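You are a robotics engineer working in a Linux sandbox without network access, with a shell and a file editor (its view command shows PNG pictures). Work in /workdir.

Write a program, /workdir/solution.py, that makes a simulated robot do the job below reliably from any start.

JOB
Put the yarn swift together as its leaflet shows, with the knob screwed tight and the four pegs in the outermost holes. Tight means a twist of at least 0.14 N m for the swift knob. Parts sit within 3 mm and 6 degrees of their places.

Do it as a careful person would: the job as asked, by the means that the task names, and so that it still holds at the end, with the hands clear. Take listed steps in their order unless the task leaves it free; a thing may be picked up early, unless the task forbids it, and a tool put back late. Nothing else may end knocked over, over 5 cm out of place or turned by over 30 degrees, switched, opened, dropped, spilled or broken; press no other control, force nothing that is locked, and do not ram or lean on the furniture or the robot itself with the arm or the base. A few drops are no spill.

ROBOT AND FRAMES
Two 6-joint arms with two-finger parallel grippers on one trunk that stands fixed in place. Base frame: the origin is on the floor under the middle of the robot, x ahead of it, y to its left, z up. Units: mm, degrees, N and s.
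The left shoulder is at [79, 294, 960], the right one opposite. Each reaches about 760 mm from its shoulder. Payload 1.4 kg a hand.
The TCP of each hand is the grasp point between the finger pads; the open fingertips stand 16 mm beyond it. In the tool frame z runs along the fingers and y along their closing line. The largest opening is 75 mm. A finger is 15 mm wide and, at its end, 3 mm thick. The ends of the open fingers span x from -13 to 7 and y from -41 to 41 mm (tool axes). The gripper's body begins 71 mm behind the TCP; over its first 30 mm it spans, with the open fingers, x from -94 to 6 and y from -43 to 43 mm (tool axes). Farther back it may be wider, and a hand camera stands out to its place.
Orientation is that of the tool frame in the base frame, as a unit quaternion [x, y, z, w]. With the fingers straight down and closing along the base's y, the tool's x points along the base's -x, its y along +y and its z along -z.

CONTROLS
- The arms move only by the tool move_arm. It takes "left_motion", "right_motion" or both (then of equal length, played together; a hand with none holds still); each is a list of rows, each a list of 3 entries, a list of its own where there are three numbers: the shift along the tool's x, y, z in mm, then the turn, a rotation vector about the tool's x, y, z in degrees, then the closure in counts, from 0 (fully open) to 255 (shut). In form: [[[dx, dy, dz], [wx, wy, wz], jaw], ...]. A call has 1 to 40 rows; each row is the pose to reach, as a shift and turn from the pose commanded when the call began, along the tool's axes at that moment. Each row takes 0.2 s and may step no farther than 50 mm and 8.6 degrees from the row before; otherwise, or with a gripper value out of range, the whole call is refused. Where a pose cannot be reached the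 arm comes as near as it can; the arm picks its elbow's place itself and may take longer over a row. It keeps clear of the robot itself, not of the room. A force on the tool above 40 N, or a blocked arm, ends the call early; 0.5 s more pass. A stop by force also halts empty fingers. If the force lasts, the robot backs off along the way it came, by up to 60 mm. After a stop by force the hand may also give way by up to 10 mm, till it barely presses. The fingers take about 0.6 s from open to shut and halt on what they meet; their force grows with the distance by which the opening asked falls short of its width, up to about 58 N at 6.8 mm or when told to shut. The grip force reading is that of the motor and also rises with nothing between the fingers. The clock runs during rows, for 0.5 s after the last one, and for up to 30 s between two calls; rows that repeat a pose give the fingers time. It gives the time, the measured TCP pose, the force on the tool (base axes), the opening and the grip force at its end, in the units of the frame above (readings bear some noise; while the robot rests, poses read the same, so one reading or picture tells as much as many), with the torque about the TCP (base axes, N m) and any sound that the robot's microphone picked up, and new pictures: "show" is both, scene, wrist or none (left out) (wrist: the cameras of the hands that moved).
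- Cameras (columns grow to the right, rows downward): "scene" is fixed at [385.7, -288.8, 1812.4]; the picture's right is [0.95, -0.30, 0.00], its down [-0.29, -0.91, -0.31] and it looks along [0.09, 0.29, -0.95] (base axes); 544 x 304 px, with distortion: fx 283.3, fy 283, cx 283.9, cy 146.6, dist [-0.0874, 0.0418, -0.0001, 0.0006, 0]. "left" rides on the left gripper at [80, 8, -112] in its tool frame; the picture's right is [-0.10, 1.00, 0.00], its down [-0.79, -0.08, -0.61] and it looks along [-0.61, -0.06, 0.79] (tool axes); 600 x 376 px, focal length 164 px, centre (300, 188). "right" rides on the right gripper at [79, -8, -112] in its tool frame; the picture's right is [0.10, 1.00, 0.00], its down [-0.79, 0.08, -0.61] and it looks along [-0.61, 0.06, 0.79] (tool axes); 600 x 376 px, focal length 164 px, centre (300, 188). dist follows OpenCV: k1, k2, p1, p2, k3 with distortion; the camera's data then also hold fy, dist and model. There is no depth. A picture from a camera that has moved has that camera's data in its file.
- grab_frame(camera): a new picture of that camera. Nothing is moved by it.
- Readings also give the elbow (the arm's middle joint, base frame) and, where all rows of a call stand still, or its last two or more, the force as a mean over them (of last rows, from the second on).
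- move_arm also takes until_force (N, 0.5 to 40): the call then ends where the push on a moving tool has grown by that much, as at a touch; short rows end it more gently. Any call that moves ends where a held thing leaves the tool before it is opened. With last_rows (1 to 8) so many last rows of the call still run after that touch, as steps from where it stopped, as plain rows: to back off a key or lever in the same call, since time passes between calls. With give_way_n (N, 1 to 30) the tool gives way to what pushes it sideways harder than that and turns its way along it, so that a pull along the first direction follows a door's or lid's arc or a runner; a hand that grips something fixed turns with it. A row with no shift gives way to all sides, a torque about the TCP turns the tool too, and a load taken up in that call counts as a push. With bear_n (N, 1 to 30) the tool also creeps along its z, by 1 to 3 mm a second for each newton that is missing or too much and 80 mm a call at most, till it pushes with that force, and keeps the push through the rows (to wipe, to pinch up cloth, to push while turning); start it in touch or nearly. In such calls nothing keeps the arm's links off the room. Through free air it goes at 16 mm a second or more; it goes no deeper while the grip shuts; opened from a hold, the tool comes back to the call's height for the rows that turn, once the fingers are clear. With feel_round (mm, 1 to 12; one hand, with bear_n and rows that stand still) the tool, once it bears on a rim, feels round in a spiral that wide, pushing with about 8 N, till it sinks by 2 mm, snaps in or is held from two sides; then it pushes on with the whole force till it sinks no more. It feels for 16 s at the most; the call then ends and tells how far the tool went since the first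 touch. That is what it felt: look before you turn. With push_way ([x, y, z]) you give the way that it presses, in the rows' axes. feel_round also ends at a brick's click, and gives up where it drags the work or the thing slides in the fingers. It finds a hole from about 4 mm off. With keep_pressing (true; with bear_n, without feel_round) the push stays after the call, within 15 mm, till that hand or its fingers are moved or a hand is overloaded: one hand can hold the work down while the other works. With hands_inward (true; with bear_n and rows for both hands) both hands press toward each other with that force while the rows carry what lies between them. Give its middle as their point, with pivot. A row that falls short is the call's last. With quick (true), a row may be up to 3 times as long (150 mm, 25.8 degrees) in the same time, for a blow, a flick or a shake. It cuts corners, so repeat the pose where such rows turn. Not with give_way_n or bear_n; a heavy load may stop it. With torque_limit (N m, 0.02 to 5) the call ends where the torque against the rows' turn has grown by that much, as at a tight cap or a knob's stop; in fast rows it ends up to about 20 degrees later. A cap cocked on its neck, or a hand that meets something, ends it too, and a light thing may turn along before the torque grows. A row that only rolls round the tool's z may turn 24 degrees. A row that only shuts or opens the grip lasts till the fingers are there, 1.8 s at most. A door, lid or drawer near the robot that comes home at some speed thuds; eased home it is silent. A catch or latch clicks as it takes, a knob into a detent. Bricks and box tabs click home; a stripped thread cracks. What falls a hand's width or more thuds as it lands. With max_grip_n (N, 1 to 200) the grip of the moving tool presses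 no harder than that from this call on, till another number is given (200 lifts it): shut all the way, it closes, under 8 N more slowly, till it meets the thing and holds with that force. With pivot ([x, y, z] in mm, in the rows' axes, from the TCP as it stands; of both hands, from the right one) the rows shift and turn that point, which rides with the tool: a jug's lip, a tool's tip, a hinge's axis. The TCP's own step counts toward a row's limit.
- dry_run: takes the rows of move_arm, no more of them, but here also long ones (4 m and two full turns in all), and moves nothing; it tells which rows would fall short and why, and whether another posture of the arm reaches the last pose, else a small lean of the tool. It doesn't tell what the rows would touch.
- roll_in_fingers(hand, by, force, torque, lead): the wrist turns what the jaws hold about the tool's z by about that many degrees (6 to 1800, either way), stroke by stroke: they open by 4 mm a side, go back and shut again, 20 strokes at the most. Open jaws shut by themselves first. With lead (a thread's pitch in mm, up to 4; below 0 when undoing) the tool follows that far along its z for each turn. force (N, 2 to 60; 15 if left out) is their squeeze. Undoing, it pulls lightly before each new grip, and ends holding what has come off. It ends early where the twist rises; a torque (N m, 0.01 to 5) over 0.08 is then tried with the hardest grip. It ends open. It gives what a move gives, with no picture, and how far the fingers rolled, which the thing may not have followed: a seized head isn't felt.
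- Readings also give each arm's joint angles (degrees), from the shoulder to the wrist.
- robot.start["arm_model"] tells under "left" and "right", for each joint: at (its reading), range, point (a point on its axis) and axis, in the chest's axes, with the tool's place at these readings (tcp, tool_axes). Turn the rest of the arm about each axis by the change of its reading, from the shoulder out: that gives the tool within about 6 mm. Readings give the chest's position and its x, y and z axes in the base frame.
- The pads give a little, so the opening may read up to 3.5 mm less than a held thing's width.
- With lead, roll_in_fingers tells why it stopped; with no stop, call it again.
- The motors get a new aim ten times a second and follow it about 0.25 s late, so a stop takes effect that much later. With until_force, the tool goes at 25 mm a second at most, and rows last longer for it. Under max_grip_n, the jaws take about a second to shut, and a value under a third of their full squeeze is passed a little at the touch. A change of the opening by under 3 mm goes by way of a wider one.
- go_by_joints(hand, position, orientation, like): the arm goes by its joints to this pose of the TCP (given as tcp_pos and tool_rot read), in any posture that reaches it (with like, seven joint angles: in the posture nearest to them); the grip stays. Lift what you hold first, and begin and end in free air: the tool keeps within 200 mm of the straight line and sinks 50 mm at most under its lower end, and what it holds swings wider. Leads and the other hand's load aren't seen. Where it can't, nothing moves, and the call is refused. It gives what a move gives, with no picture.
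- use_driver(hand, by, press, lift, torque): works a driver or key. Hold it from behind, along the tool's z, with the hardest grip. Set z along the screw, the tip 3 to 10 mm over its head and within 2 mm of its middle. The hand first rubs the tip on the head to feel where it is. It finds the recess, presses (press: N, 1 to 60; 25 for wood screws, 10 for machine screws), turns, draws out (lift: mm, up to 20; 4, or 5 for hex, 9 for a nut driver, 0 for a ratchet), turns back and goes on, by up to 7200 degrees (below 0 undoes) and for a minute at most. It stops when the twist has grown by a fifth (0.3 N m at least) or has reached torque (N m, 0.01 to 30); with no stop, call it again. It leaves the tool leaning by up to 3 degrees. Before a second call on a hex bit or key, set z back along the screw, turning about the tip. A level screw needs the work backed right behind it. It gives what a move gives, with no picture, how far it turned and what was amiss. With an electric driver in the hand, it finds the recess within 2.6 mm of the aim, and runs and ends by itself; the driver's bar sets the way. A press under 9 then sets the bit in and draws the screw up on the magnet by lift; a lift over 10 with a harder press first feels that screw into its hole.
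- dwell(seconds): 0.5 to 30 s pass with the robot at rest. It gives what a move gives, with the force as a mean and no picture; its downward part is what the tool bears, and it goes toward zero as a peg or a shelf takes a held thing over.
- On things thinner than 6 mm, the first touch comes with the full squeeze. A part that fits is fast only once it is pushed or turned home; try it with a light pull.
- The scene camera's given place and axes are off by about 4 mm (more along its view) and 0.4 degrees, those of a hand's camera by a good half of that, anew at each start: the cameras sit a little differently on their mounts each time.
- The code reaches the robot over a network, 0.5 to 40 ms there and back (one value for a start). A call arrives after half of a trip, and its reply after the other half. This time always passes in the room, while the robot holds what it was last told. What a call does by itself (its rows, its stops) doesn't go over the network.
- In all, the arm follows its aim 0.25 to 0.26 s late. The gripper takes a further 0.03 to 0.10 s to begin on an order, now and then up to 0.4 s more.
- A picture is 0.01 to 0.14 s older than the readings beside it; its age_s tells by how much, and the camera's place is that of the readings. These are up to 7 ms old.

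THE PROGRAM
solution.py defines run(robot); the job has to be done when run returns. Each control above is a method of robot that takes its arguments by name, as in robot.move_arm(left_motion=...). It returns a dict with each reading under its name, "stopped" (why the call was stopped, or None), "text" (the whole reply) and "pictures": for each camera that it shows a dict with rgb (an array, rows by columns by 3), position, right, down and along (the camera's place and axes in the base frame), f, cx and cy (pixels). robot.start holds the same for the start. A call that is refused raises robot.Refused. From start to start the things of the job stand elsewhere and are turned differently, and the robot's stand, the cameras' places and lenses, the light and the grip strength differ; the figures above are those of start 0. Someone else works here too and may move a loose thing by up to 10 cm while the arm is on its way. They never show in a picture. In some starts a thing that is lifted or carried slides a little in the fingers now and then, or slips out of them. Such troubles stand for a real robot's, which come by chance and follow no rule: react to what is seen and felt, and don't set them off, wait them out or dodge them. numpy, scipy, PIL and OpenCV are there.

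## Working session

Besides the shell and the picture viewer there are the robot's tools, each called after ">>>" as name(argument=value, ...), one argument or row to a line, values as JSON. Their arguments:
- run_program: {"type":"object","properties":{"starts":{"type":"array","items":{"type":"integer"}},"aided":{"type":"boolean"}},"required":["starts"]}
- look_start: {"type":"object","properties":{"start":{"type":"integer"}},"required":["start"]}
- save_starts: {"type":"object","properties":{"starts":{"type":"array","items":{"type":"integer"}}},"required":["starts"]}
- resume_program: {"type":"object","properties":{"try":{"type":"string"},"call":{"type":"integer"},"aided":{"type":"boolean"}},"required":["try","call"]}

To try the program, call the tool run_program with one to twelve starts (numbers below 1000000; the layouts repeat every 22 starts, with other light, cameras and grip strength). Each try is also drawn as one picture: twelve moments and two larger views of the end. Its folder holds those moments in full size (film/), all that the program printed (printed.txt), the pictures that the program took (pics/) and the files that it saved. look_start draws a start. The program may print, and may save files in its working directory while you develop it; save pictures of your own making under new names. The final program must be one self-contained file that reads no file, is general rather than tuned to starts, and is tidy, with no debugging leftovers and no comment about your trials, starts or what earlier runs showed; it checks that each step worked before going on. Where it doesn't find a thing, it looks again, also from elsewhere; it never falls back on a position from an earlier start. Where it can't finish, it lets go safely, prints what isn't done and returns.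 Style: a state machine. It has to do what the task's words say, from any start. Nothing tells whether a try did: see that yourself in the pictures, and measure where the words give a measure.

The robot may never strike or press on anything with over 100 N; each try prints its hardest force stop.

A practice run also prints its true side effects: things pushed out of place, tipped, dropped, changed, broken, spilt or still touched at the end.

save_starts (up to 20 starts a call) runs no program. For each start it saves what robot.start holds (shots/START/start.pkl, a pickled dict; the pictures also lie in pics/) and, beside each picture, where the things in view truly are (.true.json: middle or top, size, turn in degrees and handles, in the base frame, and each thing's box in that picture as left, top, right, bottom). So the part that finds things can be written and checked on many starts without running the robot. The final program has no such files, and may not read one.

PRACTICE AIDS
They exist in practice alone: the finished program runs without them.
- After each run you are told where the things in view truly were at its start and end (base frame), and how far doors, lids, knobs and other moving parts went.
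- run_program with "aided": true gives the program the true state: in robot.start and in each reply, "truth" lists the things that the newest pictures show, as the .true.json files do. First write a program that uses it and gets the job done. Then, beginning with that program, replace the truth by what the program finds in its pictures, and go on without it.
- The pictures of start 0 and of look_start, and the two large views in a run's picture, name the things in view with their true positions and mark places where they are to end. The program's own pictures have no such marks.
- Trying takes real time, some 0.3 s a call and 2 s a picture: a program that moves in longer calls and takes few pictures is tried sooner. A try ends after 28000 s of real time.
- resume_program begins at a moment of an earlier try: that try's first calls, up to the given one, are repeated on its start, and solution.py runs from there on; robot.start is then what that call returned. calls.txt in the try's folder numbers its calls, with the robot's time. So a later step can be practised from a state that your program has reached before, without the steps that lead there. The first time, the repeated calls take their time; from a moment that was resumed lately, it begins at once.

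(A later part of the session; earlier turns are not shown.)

>>> run_program(
  starts=[72,73,74,75,76,77,78,79,80,82,83,84],
)

```text
start 72: the program ran to its end; ended at 780 s after 475 calls; force stops 0; side effects: none; picture: runs/050_start72/film.png
truly, at the start (base frame, mm): cross foot middle [422.0, -297.0, 759.0], turned -90.0 degrees; nylon spacer middle [342.0, -322.0, 751.0], turned -86.0 degrees; wooden washer middle [579.0, -330.0, 755.0], turned 89.0 degrees; swift arm middle [587.0, 3.0, 758.0], turned -90.0 degrees; swift arm middle [648.0, -57.0, 758.0], turned -90.0 degrees; skein peg middle [472.0, 303.0, 816.0], turned -90.0 degrees; skein peg middle [472.0, 253.0, 816.0], turned -90.0 degrees; skein peg middle [472.0, 203.0, 816.0], turned -90.0 degrees; skein peg middle [472.0, 153.0, 816.0], turned -90.0 degrees; swift knob middle [570.0, -384.0, 759.0], turned -77.0 degrees; swift base middle [472.0, -27.0, 790.0], turned -45.0 degrees; blue parts board middle [522.0, -27.0, 754.0], turned -90.0 degrees
truly, at the end (base frame, mm): cross foot middle [468.0, -30.0, 759.0], turned 45.0 degrees; nylon spacer middle [468.0, -30.0, 780.0], turned -115.0 degrees; swift arm middle [468.0, -30.0, 800.0], turned -103.0 degrees; swift arm middle [468.0, -30.0, 800.0], turned 167.0 degrees; skein peg middle [472.0, 303.0, 816.0], turned -90.0 degrees; skein peg middle [472.0, 253.0, 816.0], turned -90.0 degrees; skein peg middle [472.0, 203.0, 816.0], turned -90.0 degrees; skein peg middle [472.0, 153.0, 816.0], turned -90.0 degrees; swift knob middle [570.0, -384.0, 759.0], turned -77.0 degrees
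!! 24 foot/insert: injected drop ['thread', 'approach', 'travel']
!! 117 lower/insert: injected drop ['thread', 'approach', 'travel']
!! 189 upper/insert: injected drop ['thread', 'approach', 'travel']
!! 243 washer/insert: injected drop ['thread', 'approach', 'travel']
!! 274 washer/recover: the washer is not to be found ['regain', 'search']
!! 299 washer/fetch: the washer is not to be found ['search']
!! 324 washer/fetch: the washer is not to be found ['search']
!! 349 washer/fetch: the washer is not to be found ['search']
!! 374 washer/fetch: the washer is not to be found ['search']
!! 399 washer/fetch: the washer is not to be found ['search']
!! 424 washer/fetch: the washer is not to be found ['search']
!! 449 washer/fetch: the washer is not to be found ['search']
!! 474 washer/fetch: the washer is not to be found ['search']
Not done: washer, knob, tightening, peg1, peg2, peg3, peg4, inspection; the washer is not to be found.
END ['washer', 'knob', 'tightening', 'peg1', 'peg2', 'peg3', 'peg4', 'inspection'] {'foot': 1, 'lower': 1, 'upper': 1, 'washer': 10} real 1178 cpu 143

start 73: the program ran to its end; ended at 1425 s after 789 calls; force stops 0; side effects: none; picture: runs/050_start73/film.png
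truly, at the start (base frame, mm): cross foot middle [462.0, -371.0, 758.0], turned 69.0 degrees; nylon spacer middle [574.0, -412.0, 751.0], turned -111.0 degrees; wooden washer middle [367.0, -299.0, 753.0], turned -62.0 degrees; swift arm middle [587.0, 53.0, 758.0], turned -90.0 degrees; swift arm middle [648.0, -7.0, 758.0], turned -90.0 degrees; skein peg middle [472.0, 353.0, 816.0], turned -90.0 degrees; skein peg middle [472.0, 303.0, 816.0], turned -90.0 degrees; skein peg middle [472.0, 253.0, 816.0], turned -90.0 degrees; skein peg middle [472.0, 203.0, 816.0], turned -90.0 degrees; swift knob middle [558.0, -296.0, 759.0], turned -128.0 degrees; swift base middle [472.0, 23.0, 790.0], turned -45.0 degrees; blue parts board middle [522.0, 23.0, 754.0], turned -90.0 degrees
truly, at the end (base frame, mm): cross foot middle [470.0, 22.0, 759.0], turned 43.0 degrees; nylon spacer middle [470.0, 22.0, 780.0], turned -75.0 degrees; wooden washer middle [469.0, 22.0, 815.0], turned 24.0 degrees; swift arm middle [469.0, 22.0, 800.0], turned -138.0 degrees; swift arm middle [469.0, 22.0, 800.0], turned 131.0 degrees; skein peg middle [601.0, -128.0, 856.0], turned 8.0 degrees; skein peg middle [168.0, -29.0, 54.0], turned 16.0 degrees; skein peg middle [337.0, 172.0, 856.0], turned -82.0 degrees; skein peg middle [617.0, 157.0, 856.0], turned -151.0 degrees; swift knob middle [470.0, 22.0, 832.0], turned -62.0 degrees
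!! 24 foot/insert: injected drop ['thread', 'approach', 'travel']
!! 87 spacer/insert: injected drop ['thread', 'approach', 'travel']
!! 144 lower/insert: injected drop ['thread', 'approach', 'travel']
!! 217 upper/insert: injected drop ['thread', 'approach', 'travel']
!! 342 washer/insert: the washer does not go down the bolt ['thread']
!! 411 washer/insert: the washer does not go down the bolt ['thread']
!! 685 inspection/inspect: the arms do not lie over the feet []
!! 708 inspection/inspect: the peg3 does not show in its place []
!! 718 inspection/inspect: the peg3 does not show in its place []
!! 728 inspection/inspect: the peg3 does not show in its place []
!! 738 inspection/inspect: the peg3 does not show in its place []
!! 748 inspection/inspect: the peg3 does not show in its place []
!! 758 inspection/inspect: the peg3 does not show in its place []
!! 768 inspection/inspect: the peg3 does not show in its place []
!! 778 inspection/inspect: the peg3 does not show in its place []
!! 788 inspection/inspect: the peg3 does not show in its place []
Not done: inspection; the peg3 does not show in its place.
END ['inspection'] {'foot': 1, 'spacer': 1, 'lower': 1, 'upper': 1, 'washer': 2, 'inspection': 10} real 2591 cpu 153

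start 74: the program ran to its end; ended at 283 s after 153 calls; force stops 0; side effects: none; picture: runs/050_start74/film.png
truly, at the start (base frame, mm): cross foot middle [444.0, -266.0, 759.0], turned -66.0 degrees; nylon spacer middle [531.0, -93.0, 760.0], turned 86.0 degrees; wooden washer middle [558.0, -292.0, 755.0], turned -14.0 degrees; swift arm middle [587.0, 103.0, 758.0], turned -90.0 degrees; swift arm middle [648.0, 43.0, 758.0], turned -90.0 degrees; skein peg middle [472.0, 403.0, 816.0], turned -90.0 degrees; skein peg middle [472.0, 353.0, 816.0], turned -90.0 degrees; skein peg middle [472.0, 303.0, 816.0], turned -90.0 degrees; skein peg middle [472.0, 253.0, 816.0], turned -90.0 degrees; swift knob middle [579.0, -153.0, 759.0], turned -6.0 degrees
truly, at the end (base frame, mm): cross foot middle [475.0, 69.0, 759.0], turned 45.0 degrees; nylon spacer middle [474.0, 70.0, 780.0], turned 104.0 degrees; wooden washer middle [558.0, -292.0, 755.0], turned -14.0 degrees; swift arm middle [617.0, 107.0, 758.0], turned -90.0 degrees; swift arm middle [648.0, 43.0, 758.0], turned -90.0 degrees; skein peg middle [472.0, 403.0, 816.0], turned -90.0 degrees; skein peg middle [472.0, 353.0, 816.0], turned -90.0 degrees; skein peg middle [472.0, 303.0, 816.0], turned -90.0 degrees; skein peg middle [472.0, 253.0, 816.0], turned -90.0 degrees; swift knob middle [579.0, -153.0, 759.0], turned -6.0 degrees
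!! 24 foot/insert: injected drop ['thread', 'approach', 'travel']
  STOP 46 t: 89.5
left_tcp_pos: [284.3, 444.3, 970.3]
left_tool_rot: [-0.011, 0.998, -0.016, 0.066]
left_wrist_force: [-0.7, -0.9, 0.1]
left_torque: [-0.03, 0.04, 0.01]
left_width: 75.0
left_grip_force: 0.1
left_joint angles: [-31.5, 1.9, 0.0, 104.0, 68.5, 84.5, -29.9]
left_elbow: [85.1, 314.9, 1223.9]
right_
!! 46 foot/insert: the right arm stopped: stopped in row 1 (right hand): the held thing left the tool; the commanded pose is now the measured one ['thread', 'approach', 'travel']
!! 140 lower/insert: injected drop ['thread', 'approach', 'travel']
!! 152 lower/bring_in_reach: no hand can take the lower to its place []
!! 152 lower/bring_in_reach: no hand can take the lower to its place []
!! 152 lower/bring_in_reach: no hand can take the lower to its place []
!! 152 lower/bring_in_reach: no hand can take the lower to its place []
!! 152 lower/bring_in_reach: no hand can take the lower to its place []
!! 152 lower/bring_in_reach: no hand can take the lower to its place []
!! 152 lower/bring_in_reach: no hand can take the lower to its place []
!! 152 lower/bring_in_reach: no hand can take the lower to its place []
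!! 152 lower/bring_in_reach: no hand can take the lower to its place []
Not done: lower, upper, washer, knob, tightening, peg1, peg2, peg3, peg4, inspection; no hand can take the lower to its place.
END ['lower', 'upper', 'washer', 'knob', 'tightening', 'peg1', 'peg2', 'peg3', 'peg4', 'inspection'] {'foot': 2, 'lower': 10} real 518 cpu 70

start 75: the program ran to its end; ended at 991 s after 574 calls; force stops 0; side effects: none; picture: runs/050_start75/film.png
truly, at the start (base frame, mm): cross foot middle [362.0, -384.0, 757.0], turned -83.0 degrees; nylon spacer middle [459.0, -328.0, 760.0], turned 30.0 degrees; wooden washer middle [350.0, -200.0, 746.0], turned 112.0 degrees; swift arm middle [587.0, -47.0, 758.0], turned -90.0 degrees; swift arm middle [648.0, -107.0, 758.0], turned -90.0 degrees; skein peg middle [472.0, 253.0, 816.0], turned -90.0 degrees; skein peg middle [472.0, 203.0, 816.0], turned -90.0 degrees; skein peg middle [472.0, 153.0, 816.0], turned -90.0 degrees; skein peg middle [472.0, 103.0, 816.0], turned -90.0 degrees; swift knob middle [535.0, -218.0, 759.0], turned -65.0 degrees; swift base middle [472.0, -77.0, 790.0], turned -45.0 degrees; blue parts board middle [522.0, -77.0, 754.0], turned -90.0 degrees
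truly, at the end (base frame, mm): cross foot middle [466.0, -76.0, 759.0], turned 44.0 degrees; nylon spacer middle [466.0, -76.0, 780.0], turned 84.0 degrees; wooden washer middle [466.0, -76.0, 815.0], turned 137.0 degrees; swift arm middle [466.0, -76.0, 800.0], turned -138.0 degrees; swift arm middle [466.0, -76.0, 800.0], turned 131.0 degrees; skein peg middle [598.0, -226.0, 856.0], turned -173.0 degrees; skein peg middle [318.0, -210.0, 856.0], turned 143.0 degrees; skein peg middle [614.0, 59.0, 856.0], turned -149.0 degrees; skein peg middle [334.0, 74.0, 856.0], turned 143.0 degrees; swift knob middle [466.0, -76.0, 832.0], turned -72.0 degrees
!! 24 foot/insert: injected drop ['thread', 'approach', 'travel']
!! 121 lower/insert: injected drop ['thread', 'approach', 'travel']
!! 190 upper/insert: injected drop ['thread', 'approach', 'travel']
!! 251 washer/insert: injected drop ['thread', 'approach', 'travel']
END [] {'foot': 1, 'lower': 1, 'upper': 1, 'washer': 1} real 1789 cpu 95

start 76: the program ran to its end; ended at 967 s after 584 calls; force stops 0; side effects: none; picture: runs/050_start76/film.png
truly, at the start (base frame, mm): cross foot middle [422.0, -347.0, 759.0], turned -90.0 degrees; nylon spacer middle [557.0, -306.0, 760.0], turned 114.0 degrees; wooden washer middle [347.0, -174.0, 746.0], turned -112.0 degrees; swift arm middle [587.0, -47.0, 758.0], turned -90.0 degrees; swift arm middle [648.0, -107.0, 758.0], turned -90.0 degrees; skein peg middle [472.0, 253.0, 816.0], turned -90.0 degrees; skein peg middle [472.0, 203.0, 816.0], turned -90.0 degrees; skein peg middle [472.0, 153.0, 816.0], turned -90.0 degrees; skein peg middle [472.0, 103.0, 816.0], turned -90.0 degrees; swift knob middle [531.0, -415.0, 759.0],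 turned 11.0 degrees
truly, at the end (base frame, mm): cross foot middle [446.0, -78.0, 759.0], turned 45.0 degrees; nylon spacer middle [446.0, -77.0, 780.0], turned 132.0 degrees; wooden washer middle [347.0, -174.0, 746.0], turned -112.0 degrees; swift arm middle [447.0, -78.0, 800.0], turned -109.0 degrees; swift arm middle [447.0, -78.0, 809.0], turned 162.0 degrees; skein peg middle [473.0, 253.0, 816.0], turned -90.0 degrees; skein peg middle [473.0, 203.0, 816.0], turned -90.0 degrees; skein peg middle [473.0, 153.0, 816.0], turned -90.0 degrees; skein peg middle [472.0, 103.0, 816.0], turned -92.0 degrees; swift knob middle [531.0, -415.0, 759.0], turned 11.0 degrees
!! 23 foot/insert: injected drop ['thread', 'approach', 'travel']
!! 84 spacer/insert: injected drop ['thread', 'approach', 'travel']
!! 144 lower/insert: injected drop ['thread', 'approach', 'travel']
  STOP 169 t: 267.3
left_tcp_pos: [280.1, 322.2, 972.4]
left_tool_rot: [-0.014, 0.996, -0.01, 0.086]
left_wrist_force: [0.1, -0.3, 0.2]
left_torque: [-0.01, 0.01, 0.02]
left_width: 75.1
left_grip_force: 0.1
left_joint angles: [-6.4, -10.5, 0.0, 114.9, 66.0, 87.9, -4.7]
left_elbow: [31.9, 297.0, 1220.0]
right_t
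!! 169 lower/insert: the right arm stopped: stopped in row 8 (right hand): the held thing left the tool; the commanded pose is now the measured one ['thread', 'approach', 'travel']
!! 249 upper/insert: injected drop ['thread', 'approach', 'travel']
!! 337 upper/insert: the upper does not go down the bolt ['thread']
!! 340 upper/verify: the upper does not sit right []
!! 395 upper/insert: the upper does not go down the bolt ['thread']
!! 398 upper/verify: the upper does not sit right []
!! 459 upper/insert: the upper does not go down the bolt ['thread']
!! 462 upper/verify: the upper does not sit right []
!! 520 upper/insert: the upper does not go down the bolt ['thread']
!! 523 upper/verify: the upper does not sit right []
!! 581 upper/insert: the upper does not go down the bolt ['thread']
Not done: upper, washer, knob, tightening, peg1, peg2, peg3, peg4, inspection; the upper does not go down the bolt.
END ['upper', 'washer', 'knob', 'tightening', 'peg1', 'peg2', 'peg3', 'peg4', 'inspection'] {'foot': 1, 'spacer': 1, 'lower': 2, 'upper': 10} real 2188 cpu 129

start 77: the program ran to its end; ended at 249 s after 132 calls; force stops 0; side effects: none; picture: runs/050_start77/film.png
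truly, at the start (base frame, mm): cross foot middle [448.0, -322.0, 759.0], turned -55.0 degrees; nylon spacer middle [577.0, -289.0, 760.0], turned 125.0 degrees; wooden washer middle [579.0, -187.0, 755.0], turned 44.0 degrees; swift arm middle [587.0, 103.0, 758.0], turned -90.0 degrees; swift arm middle [648.0, 43.0, 758.0], turned -90.0 degrees; skein peg middle [472.0, 403.0, 816.0], turned -90.0 degrees; skein peg middle [472.0, 353.0, 816.0], turned -90.0 degrees; skein peg middle [472.0, 303.0, 816.0], turned -90.0 degrees; skein peg middle [472.0, 253.0, 816.0], turned -90.0 degrees; swift knob middle [637.0, -243.0, 759.0], turned -115.0 degrees; swift base middle [472.0, 73.0, 790.0], turned -45.0 degrees; blue parts board middle [522.0, 73.0, 754.0], turned -90.0 degrees
truly, at the end (base frame, mm): cross foot middle [470.0, 71.0, 759.0], turned 44.0 degrees; nylon spacer middle [471.0, 72.0, 780.0], turned 170.0 degrees; wooden washer middle [579.0, -187.0, 755.0], turned 44.0 degrees; swift arm middle [617.0, 106.0, 758.0], turned -90.0 degrees; swift arm middle [648.0, 43.0, 758.0], turned -90.0 degrees; skein peg middle [472.0, 403.0, 816.0], turned -90.0 degrees; skein peg middle [472.0, 353.0, 816.0], turned -90.0 degrees; skein peg middle [472.0, 303.0, 816.0], turned -90.0 degrees; skein peg middle [472.0, 253.0, 816.0], turned -90.0 degrees; swift knob middle [637.0, -243.0, 759.0], turned -115.0 degrees
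!! 24 foot/insert: injected drop ['thread', 'approach', 'travel']
!! 119 lower/insert: injected drop ['thread', 'approach', 'travel']
!! 131 lower/bring_in_reach: no hand can take the lower to its place []
!! 131 lower/bring_in_reach: no hand can take the lower to its place []
!! 131 lower/bring_in_reach: no hand can take the lower to its place []
!! 131 lower/bring_in_reach: no hand can take the lower to its place []
!! 131 lower/bring_in_reach: no hand can take the lower to its place []
!! 131 lower/bring_in_reach: no hand can take the lower to its place []
!! 131 lower/bring_in_reach: no hand can take the lower to its place []
!! 131 lower/bring_in_reach: no hand can take the lower to its place []
!! 131 lower/bring_in_reach: no hand can take the lower to its place []
Not done: lower, upper, washer, knob, tightening, peg1, peg2, peg3, peg4, inspection; no hand can take the lower to its place.
END ['lower', 'upper', 'washer', 'knob', 'tightening', 'peg1', 'peg2', 'peg3', 'peg4', 'inspection'] {'foot': 1, 'lower': 10} real 450 cpu 59

start 78: the program ran to its end; ended at 232 s after 126 calls; force stops 0; side effects: none; picture: runs/050_start78/film.png
truly, at the start (base frame, mm): cross foot middle [422.0, -347.0, 759.0], turned -90.0 degrees; nylon spacer middle [486.0, -243.0, 760.0], turned -90.0 degrees; wooden washer middle [368.0, -399.0, 753.0], turned -54.0 degrees; swift arm middle [587.0, -47.0, 758.0], turned -90.0 degrees; swift arm middle [648.0, -107.0, 758.0], turned -90.0 degrees; skein peg middle [472.0, 253.0, 816.0], turned -90.0 degrees; skein peg middle [472.0, 203.0, 816.0], turned -90.0 degrees; skein peg middle [472.0, 153.0, 816.0], turned -90.0 degrees; skein peg middle [472.0, 103.0, 816.0], turned -90.0 degrees; swift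 knob middle [576.0, -432.0, 759.0], turned -112.0 degrees; swift base middle [472.0, -77.0, 790.0], turned -45.0 degrees; blue parts board middle [522.0, -77.0, 754.0], turned -90.0 degrees
truly, at the end (base frame, mm): cross foot middle [472.0, -77.0, 759.0], turned 45.0 degrees; nylon spacer middle [472.0, -77.0, 780.0], turned -44.0 degrees; wooden washer middle [368.0, -399.0, 753.0], turned -54.0 degrees; swift arm middle [618.0, -52.0, 758.0], turned -90.0 degrees; swift arm middle [649.0, -107.0, 758.0], turned -90.0 degrees; skein peg middle [472.0, 253.0, 816.0], turned -90.0 degrees; skein peg middle [472.0, 203.0, 816.0], turned -90.0 degrees; skein peg middle [472.0, 153.0, 816.0], turned -90.0 degrees; skein peg middle [472.0, 103.0, 816.0], turned -90.0 degrees; swift knob middle [576.0, -432.0, 759.0], turned -112.0 degrees
!! 24 foot/insert: injected drop ['thread', 'approach', 'travel']
!! 113 lower/insert: injected drop ['thread', 'approach', 'travel']
!! 125 lower/bring_in_reach: no hand can take the lower to its place []
!! 125 lower/bring_in_reach: no hand can take the lower to its place []
!! 125 lower/bring_in_reach: no hand can take the lower to its place []
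!! 125 lower/bring_in_reach: no hand can take the lower to its place []
!! 125 lower/bring_in_reach: no hand can take the lower to its place []
!! 125 lower/bring_in_reach: no hand can take the lower to its place []
!! 125 lower/bring_in_reach: no hand can take the lower to its place []
!! 125 lower/bring_in_reach: no hand can take the lower to its place []
!! 125 lower/bring_in_reach: no hand can take the lower to its place []
Not done: lower, upper, washer, knob, tightening, peg1, peg2, peg3, peg4, inspection; no hand can take the lower to its place.
END ['lower', 'upper', 'washer', 'knob', 'tightening', 'peg1', 'peg2', 'peg3', 'peg4', 'inspection'] {'foot': 1, 'lower': 10} real 403 cpu 54

start 79: the program ran to its end; ended at 938 s after 543 calls; force stops 0; side effects: none; picture: runs/050_start79/film.png
truly, at the start (base frame, mm): cross foot middle [403.0, -267.0, 759.0], turned -95.0 degrees; nylon spacer middle [627.0, -279.0, 760.0], turned -108.0 degrees; wooden washer middle [477.0, -353.0, 755.0], turned -117.0 degrees; swift arm middle [587.0, 53.0, 758.0], turned -90.0 degrees; swift arm middle [648.0, -7.0, 758.0], turned -90.0 degrees; skein peg middle [472.0, 353.0, 816.0], turned -90.0 degrees; skein peg middle [472.0, 303.0, 816.0], turned -90.0 degrees; skein peg middle [472.0, 253.0, 816.0], turned -90.0 degrees; skein peg middle [472.0, 203.0, 816.0], turned -90.0 degrees; swift knob middle [591.0, -344.0, 759.0], turned -149.0 degrees; swift base middle [472.0, 23.0, 790.0], turned -45.0 degrees; blue parts board middle [522.0, 23.0, 754.0], turned -90.0 degrees
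truly, at the end (base frame, mm): cross foot middle [466.0, 20.0, 759.0], turned -136.0 degrees; nylon spacer middle [465.0, 20.0, 780.0], turned -74.0 degrees; wooden washer middle [465.0, 20.0, 815.0], turned -134.0 degrees; swift arm middle [465.0, 20.0, 800.0], turned -137.0 degrees; swift arm middle [465.0, 20.0, 800.0], turned -46.0 degrees; skein peg middle [603.0, -125.0, 856.0], turned 168.0 degrees; skein peg middle [319.0, -116.0, 856.0], turned 149.0 degrees; skein peg middle [328.0, 165.0, 856.0], turned -149.0 degrees; skein peg middle [612.0, 156.0, 856.0], turned -142.0 degrees; swift knob middle [465.0, 20.0, 832.0], turned -85.0 degrees
!! 24 foot/insert: injected drop ['thread', 'approach', 'travel']
!! 91 spacer/insert: injected drop ['thread', 'approach', 'travel']
!! 154 lower/insert: injected drop ['thread', 'approach', 'travel']
!! 227 upper/insert: injected drop ['thread', 'approach', 'travel']
END [] {'foot': 1, 'spacer': 1, 'lower': 1, 'upper': 1} real 1608 cpu 89

start 80: the program ran to its end; ended at 932 s after 543 calls; force stops 0; side effects: none; picture: runs/050_start80/film.png
truly, at the start (base frame, mm): cross foot middle [532.0, -306.0, 759.0], turned 13.0 degrees; nylon spacer middle [521.0, -225.0, 760.0], turned -130.0 degrees; wooden washer middle [548.0, -417.0, 755.0], turned -84.0 degrees; swift arm middle [637.0, 3.0, 758.0], turned -90.0 degrees; swift arm middle [698.0, -57.0, 758.0], turned -90.0 degrees; skein peg middle [522.0, 303.0, 816.0], turned -90.0 degrees; skein peg middle [522.0, 253.0, 816.0], turned -90.0 degrees; skein peg middle [522.0, 203.0, 816.0], turned -90.0 degrees; skein peg middle [522.0, 153.0, 816.0], turned -90.0 degrees; swift knob middle [405.0, -198.0, 750.0], turned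 160.0 degrees; swift base middle [522.0, -27.0, 790.0], turned -45.0 degrees; blue parts board middle [572.0, -27.0, 754.0], turned -90.0 degrees
truly, at the end (base frame, mm): cross foot middle [517.0, -30.0, 759.0], turned 44.0 degrees; nylon spacer middle [517.0, -30.0, 780.0], turned -108.0 degrees; wooden washer middle [517.0, -30.0, 815.0], turned 17.0 degrees; swift arm middle [518.0, -30.0, 800.0], turned -47.0 degrees; swift arm middle [518.0, -30.0, 800.0], turned -137.0 degrees; skein peg middle [664.0, 107.0, 856.0], turned -76.0 degrees; skein peg middle [654.0, -177.0, 856.0], turned -126.0 degrees; skein peg middle [382.0, 116.0, 856.0], turned 8.0 degrees; skein peg middle [372.0, -167.0, 856.0], turned -82.0 degrees; swift knob middle [517.0, -30.0, 832.0], turned -127.0 degrees
!! 24 foot/insert: injected drop ['thread', 'approach', 'travel']
!! 119 lower/insert: injected drop ['thread', 'approach', 'travel']
!! 192 upper/insert: injected drop ['thread', 'approach', 'travel']
END [] {'foot': 1, 'lower': 1, 'upper': 1} real 1731 cpu 98

start 82: the program ran to its end; ended at 1308 s after 773 calls; force stops 0; side effects: none; picture: runs/050_start82/film.png
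truly, at the start (base frame, mm): cross foot middle [422.0, -247.0, 759.0], turned -90.0 degrees; nylon spacer middle [585.0, -221.0, 760.0], turned -85.0 degrees; wooden washer middle [525.0, -123.0, 755.0], turned -11.0 degrees; swift arm middle [587.0, 53.0, 758.0], turned -90.0 degrees; swift arm middle [648.0, -7.0, 758.0], turned -90.0 degrees; skein peg middle [472.0, 353.0, 816.0], turned -90.0 degrees; skein peg middle [472.0, 303.0, 816.0], turned -90.0 degrees; skein peg middle [472.0, 253.0, 816.0], turned -90.0 degrees; skein peg middle [472.0, 203.0, 816.0], turned -90.0 degrees; swift knob middle [623.0, -311.0, 759.0], turned -87.0 degrees
truly, at the end (base frame, mm): cross foot middle [467.0, 21.0, 759.0], turned -136.0 degrees; swift arm middle [467.0, 22.0, 800.0], turned -41.0 degrees; swift arm middle [467.0, 22.0, 800.0], turned 48.0 degrees; skein peg middle [472.0, 353.0, 816.0], turned -90.0 degrees; skein peg middle [472.0, 303.0, 816.0], turned -90.0 degrees; skein peg middle [358.0, 198.0, 785.0], turned -12.0 degrees; skein peg middle [334.0, -127.0, 856.0], turned -178.0 degrees; swift knob middle [467.0, 21.0, 832.0], turned -19.0 degrees
!! 24 foot/insert: injected drop ['thread', 'approach', 'travel']
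!! 84 spacer/insert: injected drop ['thread', 'approach', 'travel']
!! 99 spacer/fetch: the spacer is not where it was ['pick', 'sight']
!! 155 lower/insert: injected drop ['thread', 'approach', 'travel']
!! 228 upper/insert: injected drop ['thread', 'approach', 'travel']
!! 541 peg2/insert: the peg does not go into its hole ['plug']
!! 588 peg2/insert: the peg does not go into its hole ['plug']
!! 591 peg2/verify: the peg is not where it was ['sight']
!! 622 peg2/recover: the peg2 is not to be found ['regain', 'search']
!! 647 peg2/fetch: the peg2 is not to be found ['search']
!! 672 peg2/fetch: the peg2 is not to be found ['search']
!! 697 peg2/fetch: the peg2 is not to be found ['search']
!! 722 peg2/fetch: the peg2 is not to be found ['search']
!! 747 peg2/fetch: the peg2 is not to be found ['search']
!! 772 peg2/fetch: the peg2 is not to be found ['search']
Not done: peg2, peg3, peg4, inspection; the peg2 is not to be found.
END ['peg2', 'peg3', 'peg4', 'inspection'] {'foot': 1, 'spacer': 2, 'lower': 1, 'upper': 1, 'peg2': 10} real 2283 cpu 227

start 83: the program ran to its end; ended at 893 s after 508 calls; force stops 0; side effects: none; picture: runs/050_start83/film.png
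truly, at the start (base frame, mm): cross foot middle [476.0, -322.0, 759.0], turned -111.0 degrees; nylon spacer middle [355.0, -234.0, 755.0], turned 34.0 degrees; wooden washer middle [715.0, -241.0, 746.0], turned -66.0 degrees; swift arm middle [587.0, -47.0, 758.0], turned -90.0 degrees; swift arm middle [648.0, -107.0, 758.0], turned -90.0 degrees; skein peg middle [472.0, 253.0, 816.0], turned -90.0 degrees; skein peg middle [472.0, 203.0, 816.0], turned -90.0 degrees; skein peg middle [472.0, 153.0, 816.0], turned -90.0 degrees; skein peg middle [472.0, 103.0, 816.0], turned -90.0 degrees; swift knob middle [577.0, -431.0, 759.0], turned 43.0 degrees; swift base middle [472.0, -77.0, 790.0], turned -45.0 degrees; blue parts board middle [522.0, -77.0, 754.0], turned -90.0 degrees
truly, at the end (base frame, mm): cross foot middle [462.0, -81.0, 759.0], turned -153.0 degrees; nylon spacer middle [462.0, -81.0, 780.0], turned 90.0 degrees; wooden washer middle [462.0, -81.0, 815.0], turned -60.0 degrees; swift arm middle [462.0, -82.0, 800.0], turned -154.0 degrees; swift arm middle [462.0, -82.0, 800.0], turned 116.0 degrees; skein peg middle [550.0, -261.0, 856.0], turned -145.0 degrees; skein peg middle [282.0, -169.0, 856.0], turned -173.0 degrees; skein peg middle [642.0, 6.0, 856.0], turned -144.0 degrees; skein peg middle [374.0, 98.0, 856.0], turned -148.0 degrees; swift knob middle [462.0, -81.0, 832.0], turned 93.0 degrees
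!! 24 foot/insert: injected drop ['thread', 'approach', 'travel']
!! 115 lower/insert: injected drop ['thread', 'approach', 'travel']
!! 186 upper/insert: injected drop ['thread', 'approach', 'travel']
END [] {'foot': 1, 'lower': 1, 'upper': 1} real 1600 cpu 87

start 84: the program ran to its end; ended at 976 s after 558 calls; force stops 0; side effects: none; picture: runs/050_start84/film.png
truly, at the start (base frame, mm): cross foot middle [448.0, -185.0, 759.0], turned 152.0 degrees; nylon spacer middle [474.0, -60.0, 760.0], turned 98.0 degrees; wooden washer middle [478.0, -332.0, 753.0], turned 27.0 degrees; swift arm middle [587.0, 103.0, 758.0], turned -90.0 degrees; swift arm middle [648.0, 43.0, 758.0], turned -90.0 degrees; skein peg middle [472.0, 403.0, 816.0], turned -90.0 degrees; skein peg middle [472.0, 353.0, 816.0], turned -90.0 degrees; skein peg middle [472.0, 303.0, 816.0], turned -90.0 degrees; skein peg middle [472.0, 253.0, 816.0], turned -90.0 degrees; swift knob middle [600.0, -174.0, 759.0], turned 82.0 degrees; swift base middle [472.0, 73.0, 790.0], turned -45.0 degrees; blue parts board middle [522.0, 73.0, 754.0], turned -90.0 degrees
truly, at the end (base frame, mm): cross foot middle [470.0, 73.0, 759.0], turned -136.0 degrees; nylon spacer middle [470.0, 72.0, 780.0], turned 140.0 degrees; wooden washer middle [470.0, 73.0, 815.0], turned 150.0 degrees; swift arm middle [470.0, 74.0, 800.0], turned -45.0 degrees; swift arm middle [470.0, 74.0, 800.0], turned 45.0 degrees; skein peg middle [611.0, 215.0, 856.0], turned -78.0 degrees; skein peg middle [611.0, -67.0, 856.0], turned 169.0 degrees; skein peg middle [329.0, -68.0, 856.0], turned 11.0 degrees; skein peg middle [328.0, 214.0, 856.0], turned -35.0 degrees; swift knob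 middle [470.0, 73.0, 832.0], turned 143.0 degrees; teal t-shirt middle [611.0, -675.0, 759.0], its own corners (two of the hem, then the upper outer ends) [[630.0, -683.0, 741.0], [592.0, -622.0, 741.0], [571.0, -586.0, 747.0], [687.0, -754.0, 741.0]], the middle of its top edge [610.0, -549.0, 742.0], 26% lying open
!! 24 foot/insert: injected drop ['thread', 'approach', 'travel']
!! 117 lower/insert: injected drop ['thread', 'approach', 'travel']
!! 182 upper/insert: injected drop ['thread', 'approach', 'travel']
!! 237 washer/insert: injected drop ['thread', 'approach', 'travel']
!! 516 inspection/inspect: the left arm cannot reach that far ['m', 'turn_arms', 'line']
!! 536 inspection/inspect: the arms do not lie over the feet []
END [] {'foot': 1, 'lower': 1, 'upper': 1, 'washer': 1, 'inspection': 2} real 1845 cpu 94
```

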